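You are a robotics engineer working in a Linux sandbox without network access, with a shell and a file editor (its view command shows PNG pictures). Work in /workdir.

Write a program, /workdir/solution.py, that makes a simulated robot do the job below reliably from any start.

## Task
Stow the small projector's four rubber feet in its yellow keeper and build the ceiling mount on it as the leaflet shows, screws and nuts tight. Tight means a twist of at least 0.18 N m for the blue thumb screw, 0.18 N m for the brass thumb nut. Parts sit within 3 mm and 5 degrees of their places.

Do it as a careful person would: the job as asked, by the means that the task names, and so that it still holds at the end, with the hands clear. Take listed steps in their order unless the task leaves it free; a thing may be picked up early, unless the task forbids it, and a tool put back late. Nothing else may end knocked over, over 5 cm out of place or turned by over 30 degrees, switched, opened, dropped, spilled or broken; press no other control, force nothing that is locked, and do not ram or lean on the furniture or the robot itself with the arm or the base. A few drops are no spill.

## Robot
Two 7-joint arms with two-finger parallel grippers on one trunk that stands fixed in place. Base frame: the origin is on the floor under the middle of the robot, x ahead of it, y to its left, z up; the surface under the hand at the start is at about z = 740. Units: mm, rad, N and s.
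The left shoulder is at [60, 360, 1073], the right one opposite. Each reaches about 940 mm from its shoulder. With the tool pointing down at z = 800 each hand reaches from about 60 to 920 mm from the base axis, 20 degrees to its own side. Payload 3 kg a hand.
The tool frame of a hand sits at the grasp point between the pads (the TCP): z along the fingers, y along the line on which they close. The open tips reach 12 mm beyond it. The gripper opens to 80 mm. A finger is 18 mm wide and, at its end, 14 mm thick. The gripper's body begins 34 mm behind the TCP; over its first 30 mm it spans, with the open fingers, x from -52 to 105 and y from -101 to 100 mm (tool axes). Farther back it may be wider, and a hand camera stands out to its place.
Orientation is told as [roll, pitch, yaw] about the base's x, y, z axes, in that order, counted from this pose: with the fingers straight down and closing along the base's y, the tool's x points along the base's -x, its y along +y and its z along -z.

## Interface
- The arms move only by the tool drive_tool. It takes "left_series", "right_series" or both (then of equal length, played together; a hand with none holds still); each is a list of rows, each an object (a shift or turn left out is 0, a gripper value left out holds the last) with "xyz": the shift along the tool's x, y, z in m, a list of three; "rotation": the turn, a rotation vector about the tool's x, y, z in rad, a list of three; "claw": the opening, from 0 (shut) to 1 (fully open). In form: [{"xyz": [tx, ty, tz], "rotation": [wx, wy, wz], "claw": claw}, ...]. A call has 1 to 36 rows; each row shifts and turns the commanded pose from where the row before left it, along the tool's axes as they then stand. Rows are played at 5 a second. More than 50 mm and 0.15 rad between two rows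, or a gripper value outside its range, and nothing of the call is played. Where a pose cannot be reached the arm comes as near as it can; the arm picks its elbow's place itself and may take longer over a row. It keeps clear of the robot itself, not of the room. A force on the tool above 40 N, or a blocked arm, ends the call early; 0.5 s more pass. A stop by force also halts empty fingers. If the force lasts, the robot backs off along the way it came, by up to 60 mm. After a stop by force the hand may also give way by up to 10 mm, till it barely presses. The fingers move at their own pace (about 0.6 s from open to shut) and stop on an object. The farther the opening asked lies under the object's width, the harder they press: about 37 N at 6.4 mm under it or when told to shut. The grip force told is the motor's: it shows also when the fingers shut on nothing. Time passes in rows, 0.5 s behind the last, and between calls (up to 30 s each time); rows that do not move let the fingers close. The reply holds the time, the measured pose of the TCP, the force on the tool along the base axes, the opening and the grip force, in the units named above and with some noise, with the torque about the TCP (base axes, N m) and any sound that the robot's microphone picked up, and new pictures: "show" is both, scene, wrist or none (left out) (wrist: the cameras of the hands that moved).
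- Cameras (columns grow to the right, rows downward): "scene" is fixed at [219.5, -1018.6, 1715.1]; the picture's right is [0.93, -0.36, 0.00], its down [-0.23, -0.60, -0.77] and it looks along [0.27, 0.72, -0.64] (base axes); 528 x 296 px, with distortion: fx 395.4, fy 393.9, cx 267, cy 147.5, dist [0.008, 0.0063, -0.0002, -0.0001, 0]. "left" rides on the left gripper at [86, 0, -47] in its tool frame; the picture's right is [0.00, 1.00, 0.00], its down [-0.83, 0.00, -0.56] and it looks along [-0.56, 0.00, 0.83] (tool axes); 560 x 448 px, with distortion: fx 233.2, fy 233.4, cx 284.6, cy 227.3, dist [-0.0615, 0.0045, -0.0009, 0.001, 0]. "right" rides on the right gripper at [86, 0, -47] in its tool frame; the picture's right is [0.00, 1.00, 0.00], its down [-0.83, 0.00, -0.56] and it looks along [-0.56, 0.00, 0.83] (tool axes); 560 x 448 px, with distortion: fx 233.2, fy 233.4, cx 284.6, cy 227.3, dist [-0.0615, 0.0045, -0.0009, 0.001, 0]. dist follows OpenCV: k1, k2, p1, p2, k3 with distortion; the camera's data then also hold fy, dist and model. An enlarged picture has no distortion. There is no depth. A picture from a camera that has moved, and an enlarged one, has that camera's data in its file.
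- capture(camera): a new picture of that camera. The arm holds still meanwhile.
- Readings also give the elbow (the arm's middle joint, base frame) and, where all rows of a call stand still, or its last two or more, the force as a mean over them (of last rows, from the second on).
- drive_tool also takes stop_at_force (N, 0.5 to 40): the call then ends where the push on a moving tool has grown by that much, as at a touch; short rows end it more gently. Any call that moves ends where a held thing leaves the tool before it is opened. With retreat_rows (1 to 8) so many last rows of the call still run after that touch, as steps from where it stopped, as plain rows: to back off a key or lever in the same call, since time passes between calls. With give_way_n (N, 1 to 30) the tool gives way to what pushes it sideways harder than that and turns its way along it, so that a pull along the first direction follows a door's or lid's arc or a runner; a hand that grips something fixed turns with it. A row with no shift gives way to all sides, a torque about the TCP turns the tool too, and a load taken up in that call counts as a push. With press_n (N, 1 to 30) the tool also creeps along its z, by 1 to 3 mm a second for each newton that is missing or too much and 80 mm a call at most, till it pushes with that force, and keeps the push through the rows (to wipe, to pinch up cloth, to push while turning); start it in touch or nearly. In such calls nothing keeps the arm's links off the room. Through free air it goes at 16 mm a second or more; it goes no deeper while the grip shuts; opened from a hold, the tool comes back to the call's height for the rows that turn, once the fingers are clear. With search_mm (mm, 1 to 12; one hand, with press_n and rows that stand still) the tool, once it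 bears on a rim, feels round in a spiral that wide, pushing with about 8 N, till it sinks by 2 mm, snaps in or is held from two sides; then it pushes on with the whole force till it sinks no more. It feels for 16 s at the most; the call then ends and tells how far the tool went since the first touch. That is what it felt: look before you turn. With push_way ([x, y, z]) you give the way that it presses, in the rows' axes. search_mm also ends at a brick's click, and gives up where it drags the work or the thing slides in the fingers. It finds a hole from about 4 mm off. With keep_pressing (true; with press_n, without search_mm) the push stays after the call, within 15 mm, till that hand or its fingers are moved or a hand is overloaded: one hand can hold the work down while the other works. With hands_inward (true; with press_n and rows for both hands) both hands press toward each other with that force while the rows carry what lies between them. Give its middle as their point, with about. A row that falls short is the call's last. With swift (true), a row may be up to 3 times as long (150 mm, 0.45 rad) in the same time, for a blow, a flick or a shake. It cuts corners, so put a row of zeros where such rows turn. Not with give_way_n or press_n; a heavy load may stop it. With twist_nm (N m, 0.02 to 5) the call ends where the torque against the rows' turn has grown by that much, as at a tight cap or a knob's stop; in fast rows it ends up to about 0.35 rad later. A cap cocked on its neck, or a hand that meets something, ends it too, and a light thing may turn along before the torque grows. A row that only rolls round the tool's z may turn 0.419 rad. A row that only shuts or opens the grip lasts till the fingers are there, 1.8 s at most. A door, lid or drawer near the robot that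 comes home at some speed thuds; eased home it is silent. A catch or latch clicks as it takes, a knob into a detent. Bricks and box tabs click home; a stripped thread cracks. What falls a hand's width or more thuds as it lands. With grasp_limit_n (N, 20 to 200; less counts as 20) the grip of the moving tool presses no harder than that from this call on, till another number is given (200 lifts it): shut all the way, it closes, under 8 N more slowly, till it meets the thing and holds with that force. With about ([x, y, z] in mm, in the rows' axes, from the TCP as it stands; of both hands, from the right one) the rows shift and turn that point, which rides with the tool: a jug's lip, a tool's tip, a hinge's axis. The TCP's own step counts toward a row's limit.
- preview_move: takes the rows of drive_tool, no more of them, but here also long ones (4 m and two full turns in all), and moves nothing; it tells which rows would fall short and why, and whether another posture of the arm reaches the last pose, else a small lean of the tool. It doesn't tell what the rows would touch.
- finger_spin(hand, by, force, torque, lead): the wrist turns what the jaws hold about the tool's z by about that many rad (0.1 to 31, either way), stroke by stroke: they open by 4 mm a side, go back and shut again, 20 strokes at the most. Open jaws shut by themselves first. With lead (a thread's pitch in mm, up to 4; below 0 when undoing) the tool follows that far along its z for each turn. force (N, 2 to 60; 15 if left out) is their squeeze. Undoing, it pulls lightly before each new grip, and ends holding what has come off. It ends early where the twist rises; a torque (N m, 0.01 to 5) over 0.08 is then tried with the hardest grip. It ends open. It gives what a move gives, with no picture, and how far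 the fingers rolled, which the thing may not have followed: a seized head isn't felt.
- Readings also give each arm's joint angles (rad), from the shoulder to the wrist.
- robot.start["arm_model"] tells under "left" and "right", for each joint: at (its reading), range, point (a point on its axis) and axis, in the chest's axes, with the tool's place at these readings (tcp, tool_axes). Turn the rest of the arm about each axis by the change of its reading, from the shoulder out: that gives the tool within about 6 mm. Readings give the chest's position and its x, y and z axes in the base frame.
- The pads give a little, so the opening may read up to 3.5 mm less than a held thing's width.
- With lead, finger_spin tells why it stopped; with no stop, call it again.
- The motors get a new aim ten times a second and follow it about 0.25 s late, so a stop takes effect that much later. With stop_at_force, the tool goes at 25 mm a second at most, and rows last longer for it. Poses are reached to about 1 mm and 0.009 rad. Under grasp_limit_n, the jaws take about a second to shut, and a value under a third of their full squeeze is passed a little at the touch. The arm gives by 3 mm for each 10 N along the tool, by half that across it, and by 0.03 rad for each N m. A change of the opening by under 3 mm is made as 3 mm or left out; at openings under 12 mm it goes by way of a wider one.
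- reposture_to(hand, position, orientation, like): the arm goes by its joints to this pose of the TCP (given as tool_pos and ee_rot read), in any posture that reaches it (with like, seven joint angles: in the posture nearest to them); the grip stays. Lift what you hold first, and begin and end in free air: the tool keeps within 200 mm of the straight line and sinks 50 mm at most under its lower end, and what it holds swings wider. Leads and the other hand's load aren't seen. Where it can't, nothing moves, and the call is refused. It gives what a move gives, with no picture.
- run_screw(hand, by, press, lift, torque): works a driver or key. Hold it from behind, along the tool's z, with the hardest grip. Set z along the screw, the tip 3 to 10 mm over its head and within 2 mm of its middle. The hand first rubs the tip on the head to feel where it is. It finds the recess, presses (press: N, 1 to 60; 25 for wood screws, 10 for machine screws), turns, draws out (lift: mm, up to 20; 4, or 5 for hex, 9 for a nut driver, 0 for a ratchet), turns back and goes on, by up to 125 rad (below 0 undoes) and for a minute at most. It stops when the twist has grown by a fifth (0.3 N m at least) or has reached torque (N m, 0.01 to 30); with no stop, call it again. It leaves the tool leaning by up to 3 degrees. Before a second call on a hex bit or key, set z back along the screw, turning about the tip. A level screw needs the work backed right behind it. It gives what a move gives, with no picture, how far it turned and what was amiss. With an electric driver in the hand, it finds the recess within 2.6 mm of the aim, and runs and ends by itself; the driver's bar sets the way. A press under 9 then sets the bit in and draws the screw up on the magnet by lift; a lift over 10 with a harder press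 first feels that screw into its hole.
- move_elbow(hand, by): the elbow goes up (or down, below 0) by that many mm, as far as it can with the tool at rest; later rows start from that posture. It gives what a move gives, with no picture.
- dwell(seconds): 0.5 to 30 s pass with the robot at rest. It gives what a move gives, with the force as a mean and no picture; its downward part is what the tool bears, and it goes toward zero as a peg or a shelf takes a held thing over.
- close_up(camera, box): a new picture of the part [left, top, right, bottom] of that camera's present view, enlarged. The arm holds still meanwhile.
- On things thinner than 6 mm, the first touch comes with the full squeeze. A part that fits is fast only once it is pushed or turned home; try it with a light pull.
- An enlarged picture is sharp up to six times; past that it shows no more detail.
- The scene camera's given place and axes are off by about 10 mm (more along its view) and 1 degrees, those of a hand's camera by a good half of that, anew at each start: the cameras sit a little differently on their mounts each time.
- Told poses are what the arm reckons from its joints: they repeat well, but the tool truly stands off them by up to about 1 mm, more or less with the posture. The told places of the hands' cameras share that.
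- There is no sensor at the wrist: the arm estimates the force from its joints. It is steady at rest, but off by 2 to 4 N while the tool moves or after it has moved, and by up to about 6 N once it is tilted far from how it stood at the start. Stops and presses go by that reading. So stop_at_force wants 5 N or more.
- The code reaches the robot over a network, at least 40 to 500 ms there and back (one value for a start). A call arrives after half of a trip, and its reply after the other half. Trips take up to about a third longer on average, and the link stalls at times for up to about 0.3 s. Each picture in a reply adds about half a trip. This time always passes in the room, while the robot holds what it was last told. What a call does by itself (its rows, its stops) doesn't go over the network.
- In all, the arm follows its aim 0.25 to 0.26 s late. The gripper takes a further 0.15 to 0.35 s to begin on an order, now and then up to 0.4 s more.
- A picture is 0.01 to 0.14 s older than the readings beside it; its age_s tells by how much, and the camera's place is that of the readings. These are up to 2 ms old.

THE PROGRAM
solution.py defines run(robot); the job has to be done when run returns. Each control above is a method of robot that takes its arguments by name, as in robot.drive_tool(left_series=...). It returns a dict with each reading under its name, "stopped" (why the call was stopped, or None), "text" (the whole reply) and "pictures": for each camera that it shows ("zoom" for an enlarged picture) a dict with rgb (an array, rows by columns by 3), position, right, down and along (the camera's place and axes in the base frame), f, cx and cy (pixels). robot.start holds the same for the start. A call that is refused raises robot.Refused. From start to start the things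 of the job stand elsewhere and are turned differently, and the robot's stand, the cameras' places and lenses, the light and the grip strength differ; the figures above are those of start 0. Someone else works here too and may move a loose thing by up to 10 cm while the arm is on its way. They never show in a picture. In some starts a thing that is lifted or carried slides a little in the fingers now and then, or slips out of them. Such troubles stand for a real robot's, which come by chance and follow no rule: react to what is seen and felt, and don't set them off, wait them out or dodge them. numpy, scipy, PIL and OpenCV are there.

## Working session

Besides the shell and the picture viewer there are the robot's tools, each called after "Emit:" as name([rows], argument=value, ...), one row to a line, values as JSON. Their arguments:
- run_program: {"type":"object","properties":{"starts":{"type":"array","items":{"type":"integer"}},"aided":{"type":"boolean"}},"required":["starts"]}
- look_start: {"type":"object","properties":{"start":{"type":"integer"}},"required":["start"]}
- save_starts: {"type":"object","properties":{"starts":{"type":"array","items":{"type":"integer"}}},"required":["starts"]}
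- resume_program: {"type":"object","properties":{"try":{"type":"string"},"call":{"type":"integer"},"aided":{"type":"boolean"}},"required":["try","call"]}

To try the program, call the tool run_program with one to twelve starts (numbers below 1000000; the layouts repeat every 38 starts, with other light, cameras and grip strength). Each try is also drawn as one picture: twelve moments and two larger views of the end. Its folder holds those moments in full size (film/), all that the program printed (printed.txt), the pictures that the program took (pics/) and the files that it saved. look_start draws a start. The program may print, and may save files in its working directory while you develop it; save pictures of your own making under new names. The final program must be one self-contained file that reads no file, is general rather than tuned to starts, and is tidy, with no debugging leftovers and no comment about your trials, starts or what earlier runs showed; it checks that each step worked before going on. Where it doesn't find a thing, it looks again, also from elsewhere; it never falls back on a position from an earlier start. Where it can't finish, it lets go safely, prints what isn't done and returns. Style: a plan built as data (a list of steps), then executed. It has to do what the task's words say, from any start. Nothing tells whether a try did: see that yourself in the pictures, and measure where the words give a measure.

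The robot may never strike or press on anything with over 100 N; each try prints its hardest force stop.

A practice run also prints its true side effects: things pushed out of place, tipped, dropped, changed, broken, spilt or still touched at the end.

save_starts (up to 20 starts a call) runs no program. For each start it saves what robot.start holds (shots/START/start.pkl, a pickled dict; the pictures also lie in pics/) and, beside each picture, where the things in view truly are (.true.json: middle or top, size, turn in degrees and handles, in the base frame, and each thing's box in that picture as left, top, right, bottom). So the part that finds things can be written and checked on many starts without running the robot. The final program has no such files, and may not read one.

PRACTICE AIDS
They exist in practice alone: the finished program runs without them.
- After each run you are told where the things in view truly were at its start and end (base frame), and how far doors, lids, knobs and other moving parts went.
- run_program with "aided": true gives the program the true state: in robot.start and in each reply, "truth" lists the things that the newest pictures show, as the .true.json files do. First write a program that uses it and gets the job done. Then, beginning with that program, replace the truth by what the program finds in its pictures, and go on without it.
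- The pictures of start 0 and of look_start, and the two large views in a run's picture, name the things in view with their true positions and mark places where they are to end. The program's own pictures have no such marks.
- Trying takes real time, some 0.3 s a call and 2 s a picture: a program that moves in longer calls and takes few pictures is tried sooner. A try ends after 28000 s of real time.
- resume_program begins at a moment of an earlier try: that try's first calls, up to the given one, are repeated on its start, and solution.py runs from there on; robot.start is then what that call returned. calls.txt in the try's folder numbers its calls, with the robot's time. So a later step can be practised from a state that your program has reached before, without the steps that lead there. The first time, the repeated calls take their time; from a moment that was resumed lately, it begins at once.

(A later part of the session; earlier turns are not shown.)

```bash
cd /workdir && cat src/j_scout.py; cat dev/h.py dev/sim.py dev/plan.py dev/ck.py
```

```text
# ------------------------------------------------------------------------------------------------- scout

TABLE = 740.0
TALL, LOW = 272.0, 110.0  # the heights of the leaflet and of all else on the table
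STATIONS = [(470, 280, 0), (745, 200, 0), (745, 130, 180), (640, 330, -90), (610, 110, 70)]  # x, y outward, degrees

# How far a thing may be from where it is thought to be: along and about x, y and z.
LYING = (3, 3, 0.7, 0.03, 0.03, 0.05)
LEVEL = (1.5, 1.5, 0.5, 0.0005, 0.0005, 0.004)
SHOVED = (5, 5, 0.5, 0.0005, 0.0005, 0.05)
GOING_IN = (0.7, 0.7, 2.0, 0.03, 0.03, 0.03)
SEATED = (0.7, 0.7, 0.2, 0.0005, 0.0005, 0.004)
HELD = (0.8, 0.3, 1.2, 0.015, 0.025, 0.015)


class Scout:
    """Moves the hands about, finds the things on the table and keeps track of them."""

    def __init__(self, robot):
        readings = dict(robot.start)
        self.hands = [Hand(robot, side, readings) for side in ('left', 'right')]
        self.scene = Scene(TABLE)
        self.planner = Planner(self.scene, self.hands)
        self.random = np.random.default_rng(0)

    # getting about

    def travel(self, hand, joints):
        """Park the other hand and go to a posture."""
        for other in self.hands:
            if other is not hand and np.abs(other.joints - other.home).max() > 0.5:
                self.follow_path(other, other.home)
        self.follow_path(hand, joints)

    def follow_path(self, hand, joints, tries=4):
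        for way in self.planner.paths(hand, joints):
            start = hand.joints
            try:
                for posture in way:
                    hand.reposture(posture)
                return
            except Blocked:
                if np.abs(hand.joints - start).max() > 0.02:
                    if tries:
                        return self.follow_path(hand, joints, tries - 1)
                    break
        raise Blocked(f'the {hand.side} arm finds no clear path')

    def visit(self, hand, postures):
        """Yields at each of the postures that there is a clear path to."""
        for joints in postures:
            try:
                self.travel(hand, joints)
            except Blocked:
                continue
            yield

    def tour(self, stray):
        """Views of the whole table, hand by hand, from stations that stray by some mm and degrees from the usual."""
        views = {}
        for hand, outward in zip(self.hands, (1, -1)):
            stations = (STATIONS + stray * self.random.uniform(-1, 1, (len(STATIONS), 3))) * [1, outward, outward]
            tools = frame(np.c_[stations[:, :2], np.full(len(stations), TABLE + 310)], rotation(Z, rad(stations[:, 2])) @ DOWN)
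            postures, costs = hand.arm.postures(tools)
            postures = sorted(postures[np.isfinite(costs)], key=lambda joints: joints[6])
            views[hand] = [view for _ in self.visit(hand, postures) for view in hand.panorama()]
        return views

    def circle_round(self, point, radius, distances, count, hand=None):
        """Views of a ball from sides that are as unlike as can be, by the nearest empty hand if none is given."""
        hand = hand or min(self.hands, key=lambda each: np.linalg.norm(point - each.arm.shoulder) + 400 * bool(each.load))
        postures = self.planner.viewpoints(hand, point, distances, count, self.scene.layer(LOW))
        views = []
        for _ in self.visit(hand, postures):
            hand.call('dwell', seconds=0.5)
            views.append(hand.look(point, radius))
        return [view for view in views if view]

    # finding

    def survey(self, stray):
        """Find the projector, calibrate both cameras on its keeper, then find all else."""
        scene = self.scene
        scene.things, scene.unknown = [], scene.layer(TALL)
        tour = self.tour(stray)
        views = sum(tour.values(), [])
        self.calibrate_on(find_projector(views, scene, self.random), tour)
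        map_table(views, scene)
        scene.things += [Thing(FOOT, scene.projector.pose @ shift(x, y, SOCKET_FLOOR)) for x, y in SOCKETS]
        hints = {kind: self.collect(kind, views, REGION) for kind in STOCK}
        if not scene.missing(LEAFLET):
            scene.unknown = Solids()
        for kind in STOCK:
            self.search(kind, hints[kind], tours=1 if kind.grips else 0)
        scene.unknown = Solids()

    def calibrate_on(self, pose, tour):
        """Correct the cameras' mounts and the tour's views, given the projector's rough pose."""
        scene = self.scene
        behind = min(PROJECTOR.shape.solids.moved(pose).bounds()[1][:, 0].max(), 800)
        scene.unknown = scene.layer(LOW) + scene.layer(TALL, behind)
        poses = []
        for hand in self.hands[::-1]:
            views = self.circle_round(apply(pose, KEEPER.middle), 85, (190, 320), 7, hand)
            correction, found, agreed = calibrate(KEEPER.shape, pose, views) if len(views) > 3 else (None, None, 0)
            if agreed < 4:
                raise Setback(f'the {hand.side} camera could not be calibrated')
            hand.mount = hand.mount @ correction
            for view in tour[hand]:
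                view.pose = view.pose @ correction
            poses.append(found)
        if apart(*poses)[0] > 5:
            raise Setback('the hands do not agree on where the projector is')
        pose = between(*poses, 0.5)
        scene.table = pose[2, 3]
        scene.things = [Thing(PROJECTOR, scene.level(pose))]

    def collect(self, kind, views, region):
        """Add the missing things of a kind that the views show; gives the places where one may be but isn't sure."""
        scene, hints = self.scene, []
        if scene.missing(kind) and views:
            for merit, thing in find(kind, scene.missing(kind), views, scene, region, self.random):
                if merit > kind.proof and scene.missing(kind):
                    scene.things.append(thing)
                else:
                    hints.append(thing.middle)
        return hints

    def look_about(self, kind, point, radius):
        """Take stock of what lies round a point; gives the places where a missing thing of a kind may be."""
        scene, radius = self.scene, radius + kind.radius
        views = self.circle_round(point, radius, (np.clip(2.2 * radius, 220, 340),), 4)
        near = [thing for thing in scene.things if thing.solids.distance(point[None])[0] < radius and not thing.seat
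                and thing.kind not in (PROJECTOR, LEAFLET) and all(thing is not hand.load for hand in self.hands)]
        gone = [thing for thing in near if self.refit(thing, views, 5.0, LYING if thing.kind.grips else SHOVED) is False]
        scene.things = [thing for thing in scene.things if thing not in gone]
        for other in {thing.kind: None for thing in gone if thing.kind is not kind}:
            self.collect(other, views, point[:2] + [[-radius - other.radius], [radius + other.radius]])
        return self.collect(kind, views, point[:2] + [[-radius], [radius]])

    def search(self, kind, hints=(), tours=2):
        """Look closely at the hinted places, then all over the table, until nothing of a kind is missing."""
        for left in range(tours, -1, -1):
            for point in hints[:3]:
                if self.scene.missing(kind):
                    self.look_about(kind, point, 40)
            if not self.scene.missing(kind) or not left:
                return
            hints = self.collect(kind, sum(self.tour(40).values(), []), REGION)

    def refind(self, thing):
        """Look for a thing that is no longer where it was thought to be; the projector may have taken it along."""
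        scene = self.scene
        if thing is scene.projector or thing in scene.riders():
            if self.locate_projector() > 3 or thing is scene.projector:
                return
        if thing in scene.things:
            scene.things.remove(thing)
        floor = scene.table + (DECK if thing.gap_to(scene.projector) < 70 and thing.middle[2] > scene.table + DECK else 15)
        self.search(thing.kind, self.look_about(thing.kind, np.r_[thing.middle[:2], floor], 115))

    def locate_projector(self):
        """Find the projector anew, keeping off all places where it may be; tells how far it has gone."""
        scene, projector = self.scene, self.scene.projector
        before = projector.pose
        top = max(thing.solids.bounds()[1][:, 2].max() for thing in [projector] + scene.riders())
        scene.unknown = cylinder(270, 0, top - scene.table, before)
        try:
            for again in (False, True, True):
                views = sum(self.tour(40).values(), []) if again else self.circle_round(projector.middle + 35 * Z, 210, (340,), 4)
                poses = []
                with suppress(Setback):
                    poses.append(find_projector(views, scene, self.random))
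                if self.refit(projector, views, 8.0, SHOVED, poses):
                    return np.linalg.norm(apply(projector.pose, OUTPOSTS) - apply(before, OUTPOSTS), axis=1).max()
        finally:
            scene.unknown = Solids()
        raise Lost(projector, 'is not to be found')

    # measuring

    def refit(self, thing, views, search, spread, others=(), axes=np.eye(3)):
        """Measure a thing anew, near its pose or some other ones: True if it is there, False if not, None if unclear."""
        scene, views = self.scene, [view for view in views if view]
        shape, blockers = thing.kind.shape, scene.solids(thing)
        if thing is scene.projector:
            scene.place(thing, scene.level(thing.pose))
            shape, blockers = scene.assembly(), scene.solids(thing, *(part for part in scene.things if part.seat))
        found = fit(shape, thing.pose, views, spread, blockers, 0.0, 1.2, axes=axes)
        for poses, margin in (([thing.pose], 1.0), (others, 1.3)):
            if found.support < 0.75 and len(poses):
                best = max((fit(shape, pose, views, spread, blockers, search, 1.0, axes=axes) for pose in poses), key=evidence)
                found = best if evidence(best) > max(margin * evidence(found), evidence(found)) else found
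        if found.count >= 15 and found.support >= thing.kind.proof - 0.12:
            scene.place(thing, found.pose)
            return True
        return False if found.count >= 40 and found.support < 0.3 else None

    def sight(self, hand, thing, search):
        if not self.refit(thing, [hand.look(thing.middle, thing.kind.radius + 8)], search, LYING):
            raise Lost(thing)

    def measure_projector(self, hand, points):
        """Measure the projector as it is built so far, round some points on it; gives the close views of these."""
        views = [hand.look(point, 26) for point in points]
        if not self.refit(self.scene.projector, views + [hand.look(np.mean(points, 0), 90)], 4.0, LEVEL):
            raise Lost(self.scene.projector)
        return views

    def measure_site(self, hand, seat):
        """Measure where a seat is, by the projector and by what shows of the things that bear its marks."""
        for view, (by, _) in zip(self.measure_projector(hand, self.scene.site(seat).marks), seat.marks):
            if by and self.scene.anchor(by):
                self.refit(self.scene.anchor(by), [view], 2.0, SEATED)
        return self.scene.site(seat)

    def measure_hold(self, hand):
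        """Make sure that the load is still in the jaws, and measure how it lies there."""
        thing = hand.load
        if hand.empty:
            raise Lost(thing, 'has left the jaws')
        pivot = hand.pose @ shift(z=PAD_MIDDLE)
        swung = pivot @ turn(Y, rad([-8, 8, -18, 18, -30, 30])) @ inverse(pivot) @ thing.pose
        if self.refit(thing, [hand.look(thing.middle, thing.kind.radius + 6)], 4.0, HELD, swung, hand.pose[:3, :3]):
            hand.hold = inverse(hand.pose) @ thing.pose

    def measure_seated(self, hand, thing, seat):
        """Look at a thing that has been put in a seat, and note whether it sits there."""
        site = self.measure_site(hand, seat)
        goal = min(site.pose @ thing.kind.turns, key=lambda pose: apart(pose, thing.pose)[1])
        thing.pose = goal @ shift(z=0 if thing.fast else seat.tight)
        views = [hand.look(thing.middle, thing.kind.radius + 8)]
        leaning = thing.pose @ SPINS[::4] @ turn(X, rad(13)) @ inverse(SPINS[::4]) if seat.tight else ()
        if not self.refit(thing, views, 5.0, GOING_IN, leaning, goal[:3, :3]):
            raise Lost(thing)
        thing.fast = thing.fast and self.scene.sits(thing, seat)
        if not self.scene.sits(thing, seat):
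            thing.seat = None
            raise Lost(thing, 'does not sit in its place')
        thing.seat = seat
        if thing.fast or not seat.tight:
            thing.pose = goal
            self.refit(thing, views, 2.0, SEATED, axes=goal[:3, :3])


import pickle,time,os,glob,traceback,sys
np.set_printoptions(precision=2,suppress=True,linewidth=170)
LOG=dict(n=0,calls=0,f=0,s=0); EVENTS=[]; WK=[]
KINDS={k.name:k for k in list(globals().values()) if isinstance(k,Kind)}
_print=print; _out=open('log.txt','w')
def print(*a,loud=False):
    _print(*a,file=_out,flush=True)
    if loud: _print(*a,flush=True)
def slim(v): return dict(jpg=cv2.imencode('.jpg',v.rgb,[1,95,cv2.IMWRITE_JPEG_SAMPLING_FACTOR,cv2.IMWRITE_JPEG_SAMPLING_FACTOR_444])[1],f=v.focal,cx=v.centre[0],cy=v.centre[1],pose=v.pose,hand=(v.hand.poses,v.hand.sizes),wood=v.wood)
_refit=Scout.refit; _fit=fit; LAST=[]
def fit(*a,**k):
    r=_fit(*a,**k); LAST.append(r); del LAST[:-50]; return r
def refit(self,thing,views,*a,**k):
    old=thing.pose; del LAST[:]; ok=_refit(self,thing,views,*a,**k); LOG['n']+=1; P=thing.kind is PROJECTOR; b=self.scene.solids(thing,*[t for t in self.scene.things if t.seat and P])
    best=max(LAST,key=evidence) if LAST else Fit(old,0,0,0); d=apply(best.pose,thing.kind.middle)-apply(old,thing.kind.middle); who=sys._getframe(1).f_code.co_name
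    print('  fit#%d %s %s %s sup %s n %d d'%(LOG['n'],who,thing.kind.name,{True:'ok',False:'FAIL',None:'UNCLEAR'}[ok],'/'.join(dict.fromkeys('%.2f'%f.support for f in (LAST[0],best))),best.count),d,'rot %.1f'%np.degrees(twist_between(thing.kind,old,best.pose)))
    os.makedirs('fits',exist_ok=True)
    pickle.dump(dict(parts=[(t.kind.name,inverse(thing.pose)@t.pose) for t in self.scene.things if t.seat and P],kind=thing.kind.name,old=old,new=best.pose,views=[slim(v) for v in views if v][:6],blockers=(b.poses,b.sizes),a=a,k=k,who=who,ok=ok),open('fits/%d.pkl'%LOG['n'],'wb'))
    return ok
Scout.refit=refit
def dump(sc): return dict(table=sc.table,free=sc.free,outline=sc.outline,things=[(t.kind.name,t.pose,t.seat and t.seat.name,t.fast) for t in sc.things])
_find=find; SEEN={}
def find(kind,count,views,scene,region,random):
    t=time.process_time(); r=_find(kind,count,views,scene,region,random); LOG['f']+=1; os.makedirs('finds',exist_ok=True)
    if SEEN.get('v') is not views[0]: SEEN.update(v=views[0],n=LOG['f']); pickle.dump([slim(v) for v in views],open('finds/v%d.pkl'%LOG['f'],'wb'))
    pickle.dump(dict(kind=kind.name,count=count,views=SEEN['n'],scene=dump(scene),region=region,found=[(m,t.pose) for m,t in r]),open('finds/%d.pkl'%LOG['f'],'wb'))
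    print('  find#%d %s x%d %dv %.0fs'%(LOG['f'],kind.name,count,len(views),time.process_time()-t),' '.join('%.2f(%d,%d,%d %d°)'%(m,*t.middle,np.degrees(np.arccos(np.clip(t.pose[2,2],-1,1)))) for m,t in r[:count+1])); return r
_cal=calibrate
def calibrate(*a):
    r=_cal(*a); print('  calibrated',len(a[2]),r[2],to_twist(r[0])*[1,1,1,57,57,57],r[1][:3,3],'%.2f'%np.degrees(heading(r[1]))); return r
_call=Hand.call
def call(self,control,**a):
    try: r=_call(self,control,**a); LOG['calls']+=1
    except Setback as e:
        print('   REFUSED after %d'%LOG['calls'],e,self.side,self.joints,'->',np.array(a.get('like',0))); raise
    if r.get('stopped') and 'as much as was asked' not in r['stopped'] and control!='finger_spin': print('   [%d %s STOP: %s]'%(LOG['calls'],control,r['stopped'][:200]),self.reading('ft_force'))
    T=[l for l in r['text'].split('\n') if not l.startswith(('left_','right_','chest','t:','stopped','stops so far'))]
    if control=='finger_spin': print('   spin[%d] %.1f rad z %.2f'%(LOG['calls'],r['fingers rolled'],self.pose[2,3]),self.reading('ft_force'),r['stopped'],' | '.join(l for l in T if not l.startswith(('fingers','strokes'))))
    elif 'search_mm' in a or 'ound' in ' '.join(T): print('   TEXT[%d]'%LOG['calls'],' | '.join(T)[:400])
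    elif 'press_n' in a: print('   pressed z %.2f'%self.pose[2,3],self.reading('ft_force'))
    return r
Hand.call=call
def snapshot(w): return dict(readings={k:v for k,v in w.hands[0].readings.items() if k!='pictures'},mounts=[x.mount for x in w.hands],**dump(w.scene),shunned=list(w.planner.shunned),
    loads=[h.load and h.load in w.scene.things and (w.scene.things.index(h.load),tuple(h.grip),h.hold) for h in w.hands])
_dropped=Worker.dropped
def dropped(self):
    e=sys.exc_info()[1]
    if e:
        LOG['s']+=1; pickle.dump(snapshot(self),open('sb%d.pkl'%LOG['s'],'wb')); where=[f.name for f in traceback.extract_tb(e.__traceback__) if f.name not in('execute','perform','wrapped','trying','fasten')]
        print(' SETBACK sb%d call %d: %s'%(LOG['s'],LOG['calls'],e),'@','>'.join(where)); EVENTS.append('%d:%s'%(LOG.get('k',0),str(e).replace('the ','')[:60]))
    return _dropped(self)
Worker.dropped=dropped
def wrap_method(cls,name,before=None,after=None):
    f=getattr(cls,name)
    def wrapped(self,*a,**k):
        if before: before(self,*a,**k)
        r=f(self,*a,**k)
        if after: after(self,r,*a,**k)
        return r
    setattr(cls,name,wrapped)
lean=lambda p:int(np.degrees(np.arccos(np.clip(-p[2,2],-1,1))))
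def b_perform(w,m,seat=None):
    if isinstance(m,Pull): print(' PULL',m.hand.side,m.poses[0][:3,3],'->',m.poses[-1][:3,3],'%.0f deg'%np.degrees(apart(m.poses[0],m.poses[-1])[1]),'cpu %.0f'%time.process_time()); EVENTS.append('pull')
    else: print(' transfer',m.thing.kind.name,m.hand.side,m.thing.middle.round(),'->',m.site.pose[:3,3].round(),'final' if m.final else 'STOP','lean',[lean(p@m.grip.tool) for p in (m.source,m.site.pose)],'w',m.grip.width,'cpu %.0f'%time.process_time())
wrap_method(Worker,'perform',b_perform)
wrap_method(Worker,'grasp',None,lambda w,r,h,g,t:print('   gap',h.gap))
wrap_method(Worker,'lower',None,lambda w,r,h,s:print('   lowered','touch' if r else 'NO TOUCH',(h.load.pose[:3,3]-s.pose[:3,3]),h.reading('ft_force')))
wrap_method(Scout,'locate_projector',None,lambda w,r:print('   projector moved by %.1f'%r))
_sits=Scene.sits
def sits(sc,t,seat):
    r=_sits(sc,t,seat); s=sc.site(seat); off=t.middle-apply(s.pose,t.kind.middle); m='   sits %s out %.2f aside %.2f angle %.1f'%(bool(r),-off@s.way,np.linalg.norm(np.cross(off,s.way)),np.degrees(twist_between(t.kind,t.pose,s.pose)))
    if m!=LOG.get('m'): print(m)
    LOG['m']=m; return r
Scene.sits=sits
def save(w,k):
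    h=w.hands[0]; h.call('dwell',seconds=0.5);
    st=dict(k=k,log=dict(LOG),model=h.readings['arm_model'],**snapshot(w)); st['log']['pics']={s:p for s,p in LOG['pics'].items() if s!='scene'}
    pickle.dump(st,open('ck%d.pkl'%k,'wb'))
    print('== checkpoint step',k,'call',LOG['calls'],'t',h.readings['t'],'cpu %.0f'%time.process_time())
def rebuild(w,st,plan):
    sc=w.scene; sc.table,sc.free,sc.outline=st['table'],st['free'],st['outline']; sc.things=[]
    for n,p,s,f in st['things']:
        t=Thing(KINDS[n],p); t.seat=next((x.seat for x in plan if x.seat and x.seat.name==s),None); t.fast=f; sc.things.append(t)
    for x,m in zip(w.hands,st['mounts']): x.mount=m
def restore(robot,plan):
    if robot.start['t']<1: LOG['pics']=robot.start['pictures']; return Worker(robot)
    st=pickle.load(open(open('/workdir/dev/from.txt').read().strip(),'rb')); LOG.update(st['log']); robot.start['arm_model']=st['model']; robot.start['pictures']=LOG['pics']; w=Worker(robot)
    rebuild(w,st,plan); w.finished={s for s in plan[:st['k']] if not s.seat}; return w
LASTSTEP=99; HOOK=None
class Enough(Exception): pass
def run(robot):
    plan=build_plan(); w=restore(robot,plan); WK.append(w)
    def b_step(w,step):
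        k=plan.index(step)
        if k!=LOG.get('k'):
            LOG['k']=k
            if k and not w.held and not os.path.exists('ck%d.pkl'%k): save(w,k)
            if k>=LASTSTEP: raise Enough()
            print('STEP',k,step.action,step.seat.name if step.seat else '')
        if HOOK: HOOK(w,k,plan)
    LOG.pop('k',None)
    for a in {s.action for s in plan}: wrap_method(Worker,a,b_step)
    try:
        try: w.execute(plan); end='DONE'
        except Setback as e: end='GAVE UP at %d: %s'%(LOG['k'],e)
        except Enough: end='ENOUGH'
        w.withdraw()
    except Exception as e: end='CRASH at %s %r'%(LOG.get('k'),e); print(traceback.format_exc())
    print(end,'t %.0f cpu %.0f'%(w.hands[0].readings['t'],time.process_time()),'|',' | '.join(EVENTS[:8]),'(%d events)'%len(EVENTS),loud=True)
# offline: run the executor with perfect skills; prints the moves chosen per layout
exec(open('/workdir/dev/plan.py').read())
def simulate(w,plan,verbose=False):
    out=[]; sc=w.scene
    def perform(m,seat=None):
        if isinstance(m,Pull):
            out.append('PULL(%s %.0fmm %.0fdeg)'%(m.hand.side[0],*np.multiply(apart(m.poses[0],m.poses[-1]),[1,57.3]))); sc.place(sc.projector,m.poses[-1]); return
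        m.thing.pose=m.site.pose
        L=[int(np.degrees(np.arccos(np.clip(-(p@m.grip.tool)[2,2],-1,1)))) for p in (m.source,m.site.pose)]
        if m.final: m.thing.seat=seat
        out.append('%s%s%s'%(m.thing.kind.name.split()[-1][:2],'' if m.final else '>stop','' if max(L)<25 else '%d/%d'%tuple(L)))
    def fasten(seat,means):
        t=sc.anchor(seat)
        try: w.planner.from_above(t); t.fast=True
        except Blocked: perform(w.way_out([t],w.planner.from_above))
    w.perform,w.fasten,w.search=perform,fasten,lambda *a:None; w.finished={plan[0],plan[-1]}
    t=time.time()
    for step in plan:
        for i in range(10):
            if w.is_done(step): break
            w.tries[step]+=1
            try:
                if getattr(w,step.action)(step): w.finished.add(step)
            except Setback as e: return out+['FAIL %s %s: %s'%(step.action,step.seat and step.seat.name,e)],time.time()-t
        else: return out+['LOOP %s'%(step.seat and step.seat.name)],time.time()-t
    return out,time.time()-t
if __name__=='__main__' and len(sys.argv)>1:
  for s in map(int,sys.argv[1:]):
    w,plan=scene(s); miss={k.name:w.scene.missing(k) for k in STOCK if w.scene.missing(k)}; s0=w.planner.stretch(w.scene.projector.pose)
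    o,t=simulate(w,plan); print(s,'stretch %.0f'%s0,miss or '','%.0fs'%t,*o,flush=True)
# offline planner test with perfect execution
exec(open('/workdir/dev/ck.py').read())
def scene(s):
    g=[x for x in sorted(glob.glob(f'/workdir/runs/[0-9]*_start{s}/ck1.pkl')) if x.split('/')[-2]>'024']
    if g: return state(g[-1].split('/')[-2],'ck1')
    w=Worker(Fake(s)); plan=build_plan(); T=pickle.load(open(f'/workdir/dev/scenes/{s}.pkl','rb'))
    w.scene.things=[Thing(KINDS[n],p) for n,p in T]; w.scene.table=T[0][1][2,3]; w.scene.free,w.scene.outline=pickle.load(open(f'/workdir/dev/scenes/{s}t.pkl','rb')); return w,plan
def topmap(w,size=.45,extra=()):
    im=np.full((int(800*size),int(1240*size),3),255,np.uint8); px=lambda p:np.round(np.c_[(620-p[:,1])*size,(1050-p[:,0])*size]).astype(np.int32)
    cv2.polylines(im,[px(w.scene.outline)],True,(150,150,150))
    col=dict(white=(0,160,0),dark=(0,0,0),blue=(255,0,0),yellow=(0,170,220),red=(0,0,255),grey=(130,130,130))
    for t in w.scene.things:
        for h in t.solids.hulls(): cv2.polylines(im,[cv2.convexHull(px(h))],True,col[t.kind.colour])
    for h in extra: cv2.polylines(im,[cv2.convexHull(px(h))],True,(255,0,255))
    for y in(360,-360): cv2.circle(im,tuple(px(np.array([[60,y]]))[0].tolist()),int(795*size),(200,200,255))
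    return im
def grid(ims,cols,out='/workdir/m1.png'):
    while len(ims)%cols: ims.append(ims[0]*0+255)
    cv2.imwrite(out,np.vstack([np.hstack(ims[i:i+cols]) for i in range(0,len(ims),cols)]))
# offline worker from a run's checkpoint: w,plan=state('016_start0','ck6')
exec(open('/workdir/dev/show.py').read().split("if __name__")[0])
class Fake:
    class Refused(Exception): pass
    def __init__(s,n): s.start=pickle.load(open(f'/workdir/shots/{n%38}/start.pkl','rb'))
def rebuild(sc,st,plan):
    sc.table,sc.free,sc.outline=st['table'],st['free'],st['outline']; sc.things=[]
    if sc.free.shape[1]==2: sc.free=np.c_[sc.free,np.full(len(sc.free),45)]
    for n,p,s,f in st['things']:
        t=Thing(KINDS[n],p); t.seat=next((x.seat for x in plan if x.seat and x.seat.name==s),None); t.fast=f; sc.things.append(t)
def state(run,name):
    d=glob.glob(f'/workdir/runs/{run}*')[0]; st=pickle.load(open(f'{d}/{name}.pkl','rb')); w=Worker(Fake(int(d.split('start')[-1]))); plan=build_plan(); rebuild(w.scene,st,plan)
    w.hands[0].readings.update(st.get('readings',{}))
    for h,m in zip(w.hands,st['mounts']): h.mount=m
    for h,l in zip(w.hands,st.get('loads',[])):
        if l: h.load=w.scene.things[l[0]]; h.grip=Grip(*l[1]); h.hold=l[2]
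    w.planner.shunned=st.get('shunned',[])
    return w,plan
def finds(run,i):
    d=glob.glob(f'/workdir/runs/{run}*')[0]; f=pickle.load(open(f'{d}/finds/{i}.pkl','rb')); V=[]
    for x in pickle.load(open(f'{d}/finds/v{f["views"]}.pkl','rb')): v=fat(x); v.wood=x['wood']; V.append(v)
    sc=Scene(740); rebuild(sc,f['scene'],build_plan()); return KINDS[f['kind']],f['count'],V,sc,f['region'],f['found']
def things(w):
    for t in w.scene.things: print(' ',t.kind.name,t.middle,'tilt %d'%np.degrees(np.arccos(np.clip(t.pose[2,2],-1,1))),t.seat and t.seat.name or '')
```

```bash
cd /workdir && cat src/c_vision.py
```

```text
# ------------------------------------------------------------------------------------------------ vision

Fit = namedtuple('Fit', 'pose support count information')


# Each colour as the means and spreads of its hues (see below), counted from those of the table's wood.
COLOURS = [('wood', (0, 0, -0.05), (0.04, 0.07, 0.5)), ('wood', (-0.04, 0.09, -0.3), (0.03, 0.05, 0.3)),
           ('white', (-0.155, 0.285, 0.3), (0.035, 0.05, 0.28)), ('white', (-0.1, 0.2, 0.05), (0.035, 0.05, 0.3)),
           ('grey', (-0.22, 0.38, -0.2), (0.035, 0.04, 0.22)), ('dark', (-0.18, 0.38, -1.1), (0.07, 0.09, 0.35)),
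           ('dark', (0, 0.05, -1.9), (0.1, 0.2, 0.35)), ('yellow', (0.08, -0.75, -0.2), (0.12, 0.3, 0.7)),
           ('blue', (-0.7, 1.1, -0.6), (0.25, 0.28, 0.6)), ('red', (1.0, 0.22, -0.9), (0.28, 0.16, 0.5))]
SHRINK = 3  # colours are judged in a picture this much smaller
SHAPE_DOUBT = 0.4  # a model's edges may be this far off the real ones
SIZE_DOUBT = 0.1  # a model may be this much too large or small, which makes it seem nearer or farther


def hues(rgb):
    """For each pixel the logarithms of red over green, of blue over green, and of green."""
    red, green, blue = np.moveaxis(np.log(rgb.astype(np.float32) + 4), -1, 0)
    return np.stack([red - green, blue - green, green], -1)


class View:
    """An undistorted picture with its camera's pose, the solids of the hand that took it and its hues of wood."""

    def __init__(self, picture, pose, hand=Solids(), wood=0.0):
        self.rgb = np.ascontiguousarray(picture['rgb'])
        self.focal, self.centre = picture['f'], np.array([picture['cx'], picture['cy']])
        self.size = np.array(self.rgb.shape[1::-1])
        self.pose, self.hand, self.wood = pose, hand, wood
        self.cache = {}

    @property
    def eye(self):
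        return self.pose[:3, 3]

    def project(self, points):
        local = (np.asarray(points, float) - self.eye) @ self.pose[:3, :3]
        return self.centre + self.focal * local[..., :2] / np.maximum(local[..., 2:], 1.0)

    def scale(self, point):
        """Pixels to the mm at a point."""
        return self.focal / max((point - self.eye) @ self.pose[:3, 2], 20.0)

    def inside(self, pixels, border=3):
        return ((pixels >= border) & (pixels <= self.size - 1 - border)).all(-1)

    def share(self, colour):
        """How likely each pixel of the small picture has a colour."""
        if 'colours' not in self.cache:
            small = cv2.resize(self.rgb, None, fx=1 / SHRINK, fy=1 / SHRINK, interpolation=cv2.INTER_AREA)
            found = hues(small) - self.wood
            odds = np.array([(1 + (((found - mean) / spread) ** 2).sum(-1) / 8) ** -5.5 / np.prod(spread) ** 0.5
                             for _, mean, spread in COLOURS], np.float32)
            self.cache['colours'] = odds / (odds.sum(0) + 0.02)
        return self.cache['colours'][[name == colour for name, _, _ in COLOURS]].sum(0)

    def share_at(self, colour, points):
        """How likely each of some points in the room shows in a colour."""
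        share = self.share(colour)
        columns, rows = np.clip(self.project(points) / SHRINK, 0, np.array(share.shape[::-1]) - 1).astype(int).T
        return share[rows, columns]

    def small_lens(self):
        """The matrix that takes a direction (base axes) to its pixel in the small picture."""
        x, y = self.centre - (SHRINK - 1) / 2
        return np.array([[self.focal, 0, x], [0, self.focal, y], [0, 0, SHRINK]]) @ self.pose[:3, :3].T

    def heights(self, solids):
        """For each pixel of the small picture, the height at which its ray meets the solids (0 where it doesn't)."""
        key = solids.poses.tobytes() + self.pose.tobytes()
        if key not in self.cache:
            found = np.zeros(self.share('wood').shape, np.float32)
            pixels = self.project(solids.hulls()) / SHRINK
            boxes = np.clip([pixels.min(1) - 3, pixels.max(1) + 4], 0, found.shape[::-1]).astype(int)
            for k in np.flatnonzero((boxes[1] > boxes[0]).all(1)):
                rows, columns = np.mgrid[boxes[0, k, 1]:boxes[1, k, 1], boxes[0, k, 0]:boxes[1, k, 0]].reshape(2, -1)
                rays = unit(np.c_[columns, rows, np.ones(len(rows))] @ np.linalg.inv(self.small_lens()).T)
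                length = Solids(solids.poses[k], solids.sizes[k]).hits(self.eye, self.eye + rays, -2.0)
                height = np.where(np.isfinite(length), self.eye[2] + np.minimum(length, 1e4) * rays[:, 2], 0)
                found[rows, columns] = np.maximum(found[rows, columns], height)
            self.cache[key] = found if found.any() else 0.0
        return self.cache[key]

    def contrast(self, pixels, normals, blur):
        """Relative colour step across the given normals (one for each row of pixels)."""
        if blur not in self.cache:
            image = self.rgb.astype(np.float32)
            light = cv2.GaussianBlur(image.mean(-1), (0, 0), 4 + 2 * blur) + 14
            smooth = cv2.GaussianBlur(image, (0, 0), blur)
            gx, gy = (cv2.Sobel(smooth, -1, *d, scale=np.hypot(blur, 0.9) * 2.5 / 8) for d in ((1, 0), (0, 1)))
            self.cache[blur] = np.dstack([(gx * gx - gy * gy).mean(-1), 2 * (gx * gy).mean(-1)]) / light[..., None] ** 2
        tensor = cv2.remap(self.cache[blur], pixels.astype(np.float32), None, cv2.INTER_LINEAR)
        nx, ny = normals[:, :1], normals[:, 1:]
        return np.sqrt(np.maximum(tensor[..., 0] * (nx * nx - ny * ny) + tensor[..., 1] * 2 * nx * ny, 0))

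    def edges(self, shape, pose, blockers, most=450):
        """The model's edge points and tangents (model frame) that this picture can show."""
        points, tangents = shape.facing(apply(inverse(pose), self.eye))
        world = apply(pose, points)
        keep = np.flatnonzero(self.inside(self.project(world), 5))
        if len(keep) > most:
            keep = keep[np.linspace(0, len(keep) - 1, most).astype(int)]
        if len(keep):
            middle = world[keep].mean(0)
            span = np.linalg.norm(world[keep] - middle, axis=1).max()
            others = blockers + self.hand
            line = middle + np.linspace(0, 1, 24)[:, None] * (self.eye - middle)
            close = others.distances(line).min(1) < span + 12
            others = Solids(others.poses[close], others.sizes[close])
            keep = keep[(shape.solids.moved(pose) + others).hits(self.eye, world[keep]) > 0.999]
        return points[keep], tangents[keep]

    def normals(self, points, tangents):
        pixels = self.project(points)
        way = unit(self.project(points + 0.05 * tangents) - pixels)
        return pixels, np.c_[-way[:, 1], way[:, 0]]

    def match(self, pixels, normals, reach):
        """The likeliest edge within reach (pixels) along each normal: its offset and a weight."""
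        offsets = np.arange(-int(reach) - 2, int(reach) + 3)
        line = pixels[:, None] + offsets[:, None] * normals[:, None]
        aside = 2.0 * normals[:, None, ::-1] * [-1, 1]
        profile = sum(self.contrast(line + k * aside, normals, 1.0) for k in (-1, 0, 1)) / 3
        left, mid, right = profile[:, :-2], profile[:, 1:-1], profile[:, 2:]
        firm = np.clip(mid - 0.02, 0, None) / (mid + 0.09) * ((mid >= left) & (mid > right))
        k = (firm * np.exp(-0.5 * (offsets[1:-1] / (0.8 * reach)) ** 2)).argmax(1)
        left, mid, right, firm = (a[np.arange(len(k)), k] for a in (left, mid, right, firm))
        return offsets[1:-1][k] + np.clip(0.5 * (right - left) / (2 * mid - left - right + 1e-9), -0.5, 0.5), firm

    def best_shift(self, pixels, normals, reach):
        """The shift of a whole set of edge points, up to reach (pixels), that covers the most edges."""
        best, step = np.zeros(2), max(reach / 12, 1.0)
        pixels, normals = pixels[::1 + len(pixels) // 200], normals[::1 + len(pixels) // 200]
        steps = np.arange(-np.ceil(reach / step), np.ceil(reach / step) + 1) * step
        shifts = np.stack(np.meshgrid(steps, steps), -1).reshape(-1, 2)
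        step_up = self.contrast(pixels[:, None] + shifts, normals, 1.0 if step < 1.6 else 2.5)
        score = (step_up / (step_up + 0.12)).mean(0) * (1 - 0.08 * dot(shifts, shifts) / reach ** 2)
        return best + shifts[score.argmax()]


def evidence(found):
    """Ranks fits of one thing in the same views: edges that show count for it, those that don't against it."""
    return found.count * (found.support - 0.3) if found.support > 0.3 else found.support - 0.3


def pixel_rates(view, points, centre):
    """How the pixels of points move with a shift of the body and a turn of it about centre (n x 2 x 6)."""
    axes = view.pose[:3, :3]
    local = (points - view.eye) @ axes
    by_shift = (axes.T[:2] - (local[:, :2] / local[:, 2:])[:, :, None] * axes[:, 2]) * view.focal / local[:, 2:, None]
    return np.dstack([by_shift, np.cross((points - centre)[:, None], by_shift)])


def fit(shape, pose, views, spread, blockers=Solids(), search=0.0, reach=1.5, play=0.25, axes=np.eye(3)):
    """Fit a model's pose to the edges in some views.

    spread: how far (mm and rad, along and about the axes) the truth may be from the given pose; search: the radius in mm
    of a first search for the whole outline; reach: the radius of the search for each edge; play: how far
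    the views may disagree in mm.
    """
    first = pose
    pivot = apply(inverse(pose), np.mean([apply(pose, shape.solids.poses[:, :3, 3].mean(0))], axis=0))
    basis = np.kron(np.eye(2), axes)
    prior = basis @ np.diag(1 / np.asarray(spread, float) ** 2) @ basis.T

    def moved(pose, twist):
        centre = apply(pose, pivot)
        return frame(centre) @ from_twist(twist) @ frame(-centre) @ pose

    if search:
        matrix, pull = prior[:3, :3] * 0.25, np.zeros(3)
        for view in views:
            points, tangents = view.edges(shape, pose, blockers)
            if len(points) > 12:
                world = apply(pose, points)
                scale = view.scale(world.mean(0))
                found = view.best_shift(*view.normals(world, tangents @ pose[:3, :3].T), search * scale)
                rate = pixel_rates(view, world.mean(0)[None], world.mean(0))[0, :, :3]
                weight = 1 / (1 + 0.3 * scale) ** 2
                matrix, pull = matrix + weight * rate.T @ rate, pull + weight * rate.T @ found
        pose = frame(np.linalg.solve(matrix, pull)) @ pose

    drift = np.zeros((len(views), 3))
    size = 6 + drift.size
    for stage, share in enumerate((1.0, 0.7, 0.45, 0.25, 0.1, 0.0)):
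        if stage in (0, 2, 4):
            seen = [view.edges(shape, frame(d) @ pose, blockers) for view, d in zip(views, drift)]
        centre = apply(pose, pivot)
        rates, offsets, weights, widths = [], [], [], []
        held = np.eye(size) / play ** 2
        held[:6, :6] = prior
        for k, (view, (points, tangents)) in enumerate(zip(views, seen)):
            if len(points) > 5:
                world = apply(pose, points) + drift[k]
                pixels, normals = view.normals(world, tangents @ pose[:3, :3].T)
                width = max(max(reach * share, SHAPE_DOUBT) * view.scale(world.mean(0)), 2.0 + 1.5 * share)
                offset, weight = view.match(pixels, normals, width)
                rate, own = np.zeros((len(world), size)), slice(6 + 3 * k, 9 + 3 * k)
                rate[:, :6] = np.einsum('ni,nij->nj', normals, pixel_rates(view, world, centre))
                rate[:, own] = rate[:, :3]
                deep = (world.mean(0) - view.eye) * SIZE_DOUBT / (np.linalg.norm(world.std(0)) + 1)
                held[own, own] = np.linalg.inv(play ** 2 * np.eye(3) + np.outer(deep, deep))
                rates.append(rate), offsets.append(offset), weights.append(weight)
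                widths.append(np.full(len(world), width))
        if not rates:
            return Fit(first, 0.0, 0, prior)
        rates, offsets, weights, widths = (np.concatenate(a) for a in (rates, offsets, weights, widths))
        gone = np.r_[centre - apply(first, pivot), to_twist(pose @ inverse(first))[3:], drift.ravel()]
        step = np.zeros(size)
        for soft in (0.6, 0.45, 0.35, 0.3):
            trust = weights / (1 + ((offsets - rates @ step) / (soft * widths)) ** 2) ** 2 / (1 + (widths / 3) ** 2)
            matrix = rates.T @ (rates * trust[:, None]) + held
            step = np.linalg.solve(matrix, rates.T @ (trust * offsets) - held @ gone)
        pose, drift = moved(pose, step[:6]), drift + step[6:].reshape(-1, 3)
    support = np.mean(np.minimum(weights / 0.5, 1) * np.exp(-0.5 * ((offsets - rates @ step) / (0.55 * widths)) ** 2))
    return Fit(pose, support, len(offsets), np.linalg.inv(np.linalg.inv(matrix)[:6, :6]))


def calibrate(shape, pose, views):
    """Shift the cameras of one hand's views on their mount till all agree on a level model.

    Returns the shift of the camera, the model's pose and how many of the views bear them out.
    """
    told, first = [view.pose for view in views], pose
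    doubt = np.diag([0.2] * 3 + [0.001] * 3) ** 2
    spread = np.array([8, 8, 8, 0.01, 0.01, 0.01, 20, 20, 8, 0.002, 0.002, 0.1])
    x = np.zeros(12)
    for search, reach, slack in ((16, 3.0, 15), (4, 2.0, 5), (0, 1.0, 2)):
        fits = [fit(shape, pose, [view], np.array([1, 1, 1, 0.002, 0.002, 0.004]) * slack, Solids(), search, reach, 0.01)
                for view in views]
        middle = shape.solids.poses[:, :3, 3].mean(0)
        seen = [(camera, inverse(view.pose) @ found.pose,
                 found.support ** 2 * np.linalg.inv(np.linalg.cholesky(np.linalg.inv(found.information) + doubt)))
                for camera, view, found in zip(told, views, fits)]

        def errors(x):
            model = first @ from_twist(x[6:])
            found = [camera @ from_twist(x[:6]) @ local for camera, local, _ in seen]
            gaps = [np.r_[apply(each, middle) - apply(model, middle), to_twist(each @ inverse(model))[3:]] for each in found]
            return np.concatenate([weight @ gap for (_, _, weight), gap in zip(seen, gaps)] + [x / spread])

        for loss in ('soft_l1', 'cauchy'):
            x = least_squares(errors, x, x_scale=spread, loss=loss, f_scale=2.0).x
        pose = first @ from_twist(x[6:])
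        for view, camera in zip(views, told):
            view.pose = camera @ from_twist(x[:6])
    agreed = np.linalg.norm(errors(x)[:-12].reshape(-1, 6), axis=1) < 5
    return from_twist(x[:6]), pose, sum(agreed & np.array([found.support > 0.55 for found in fits]))
```

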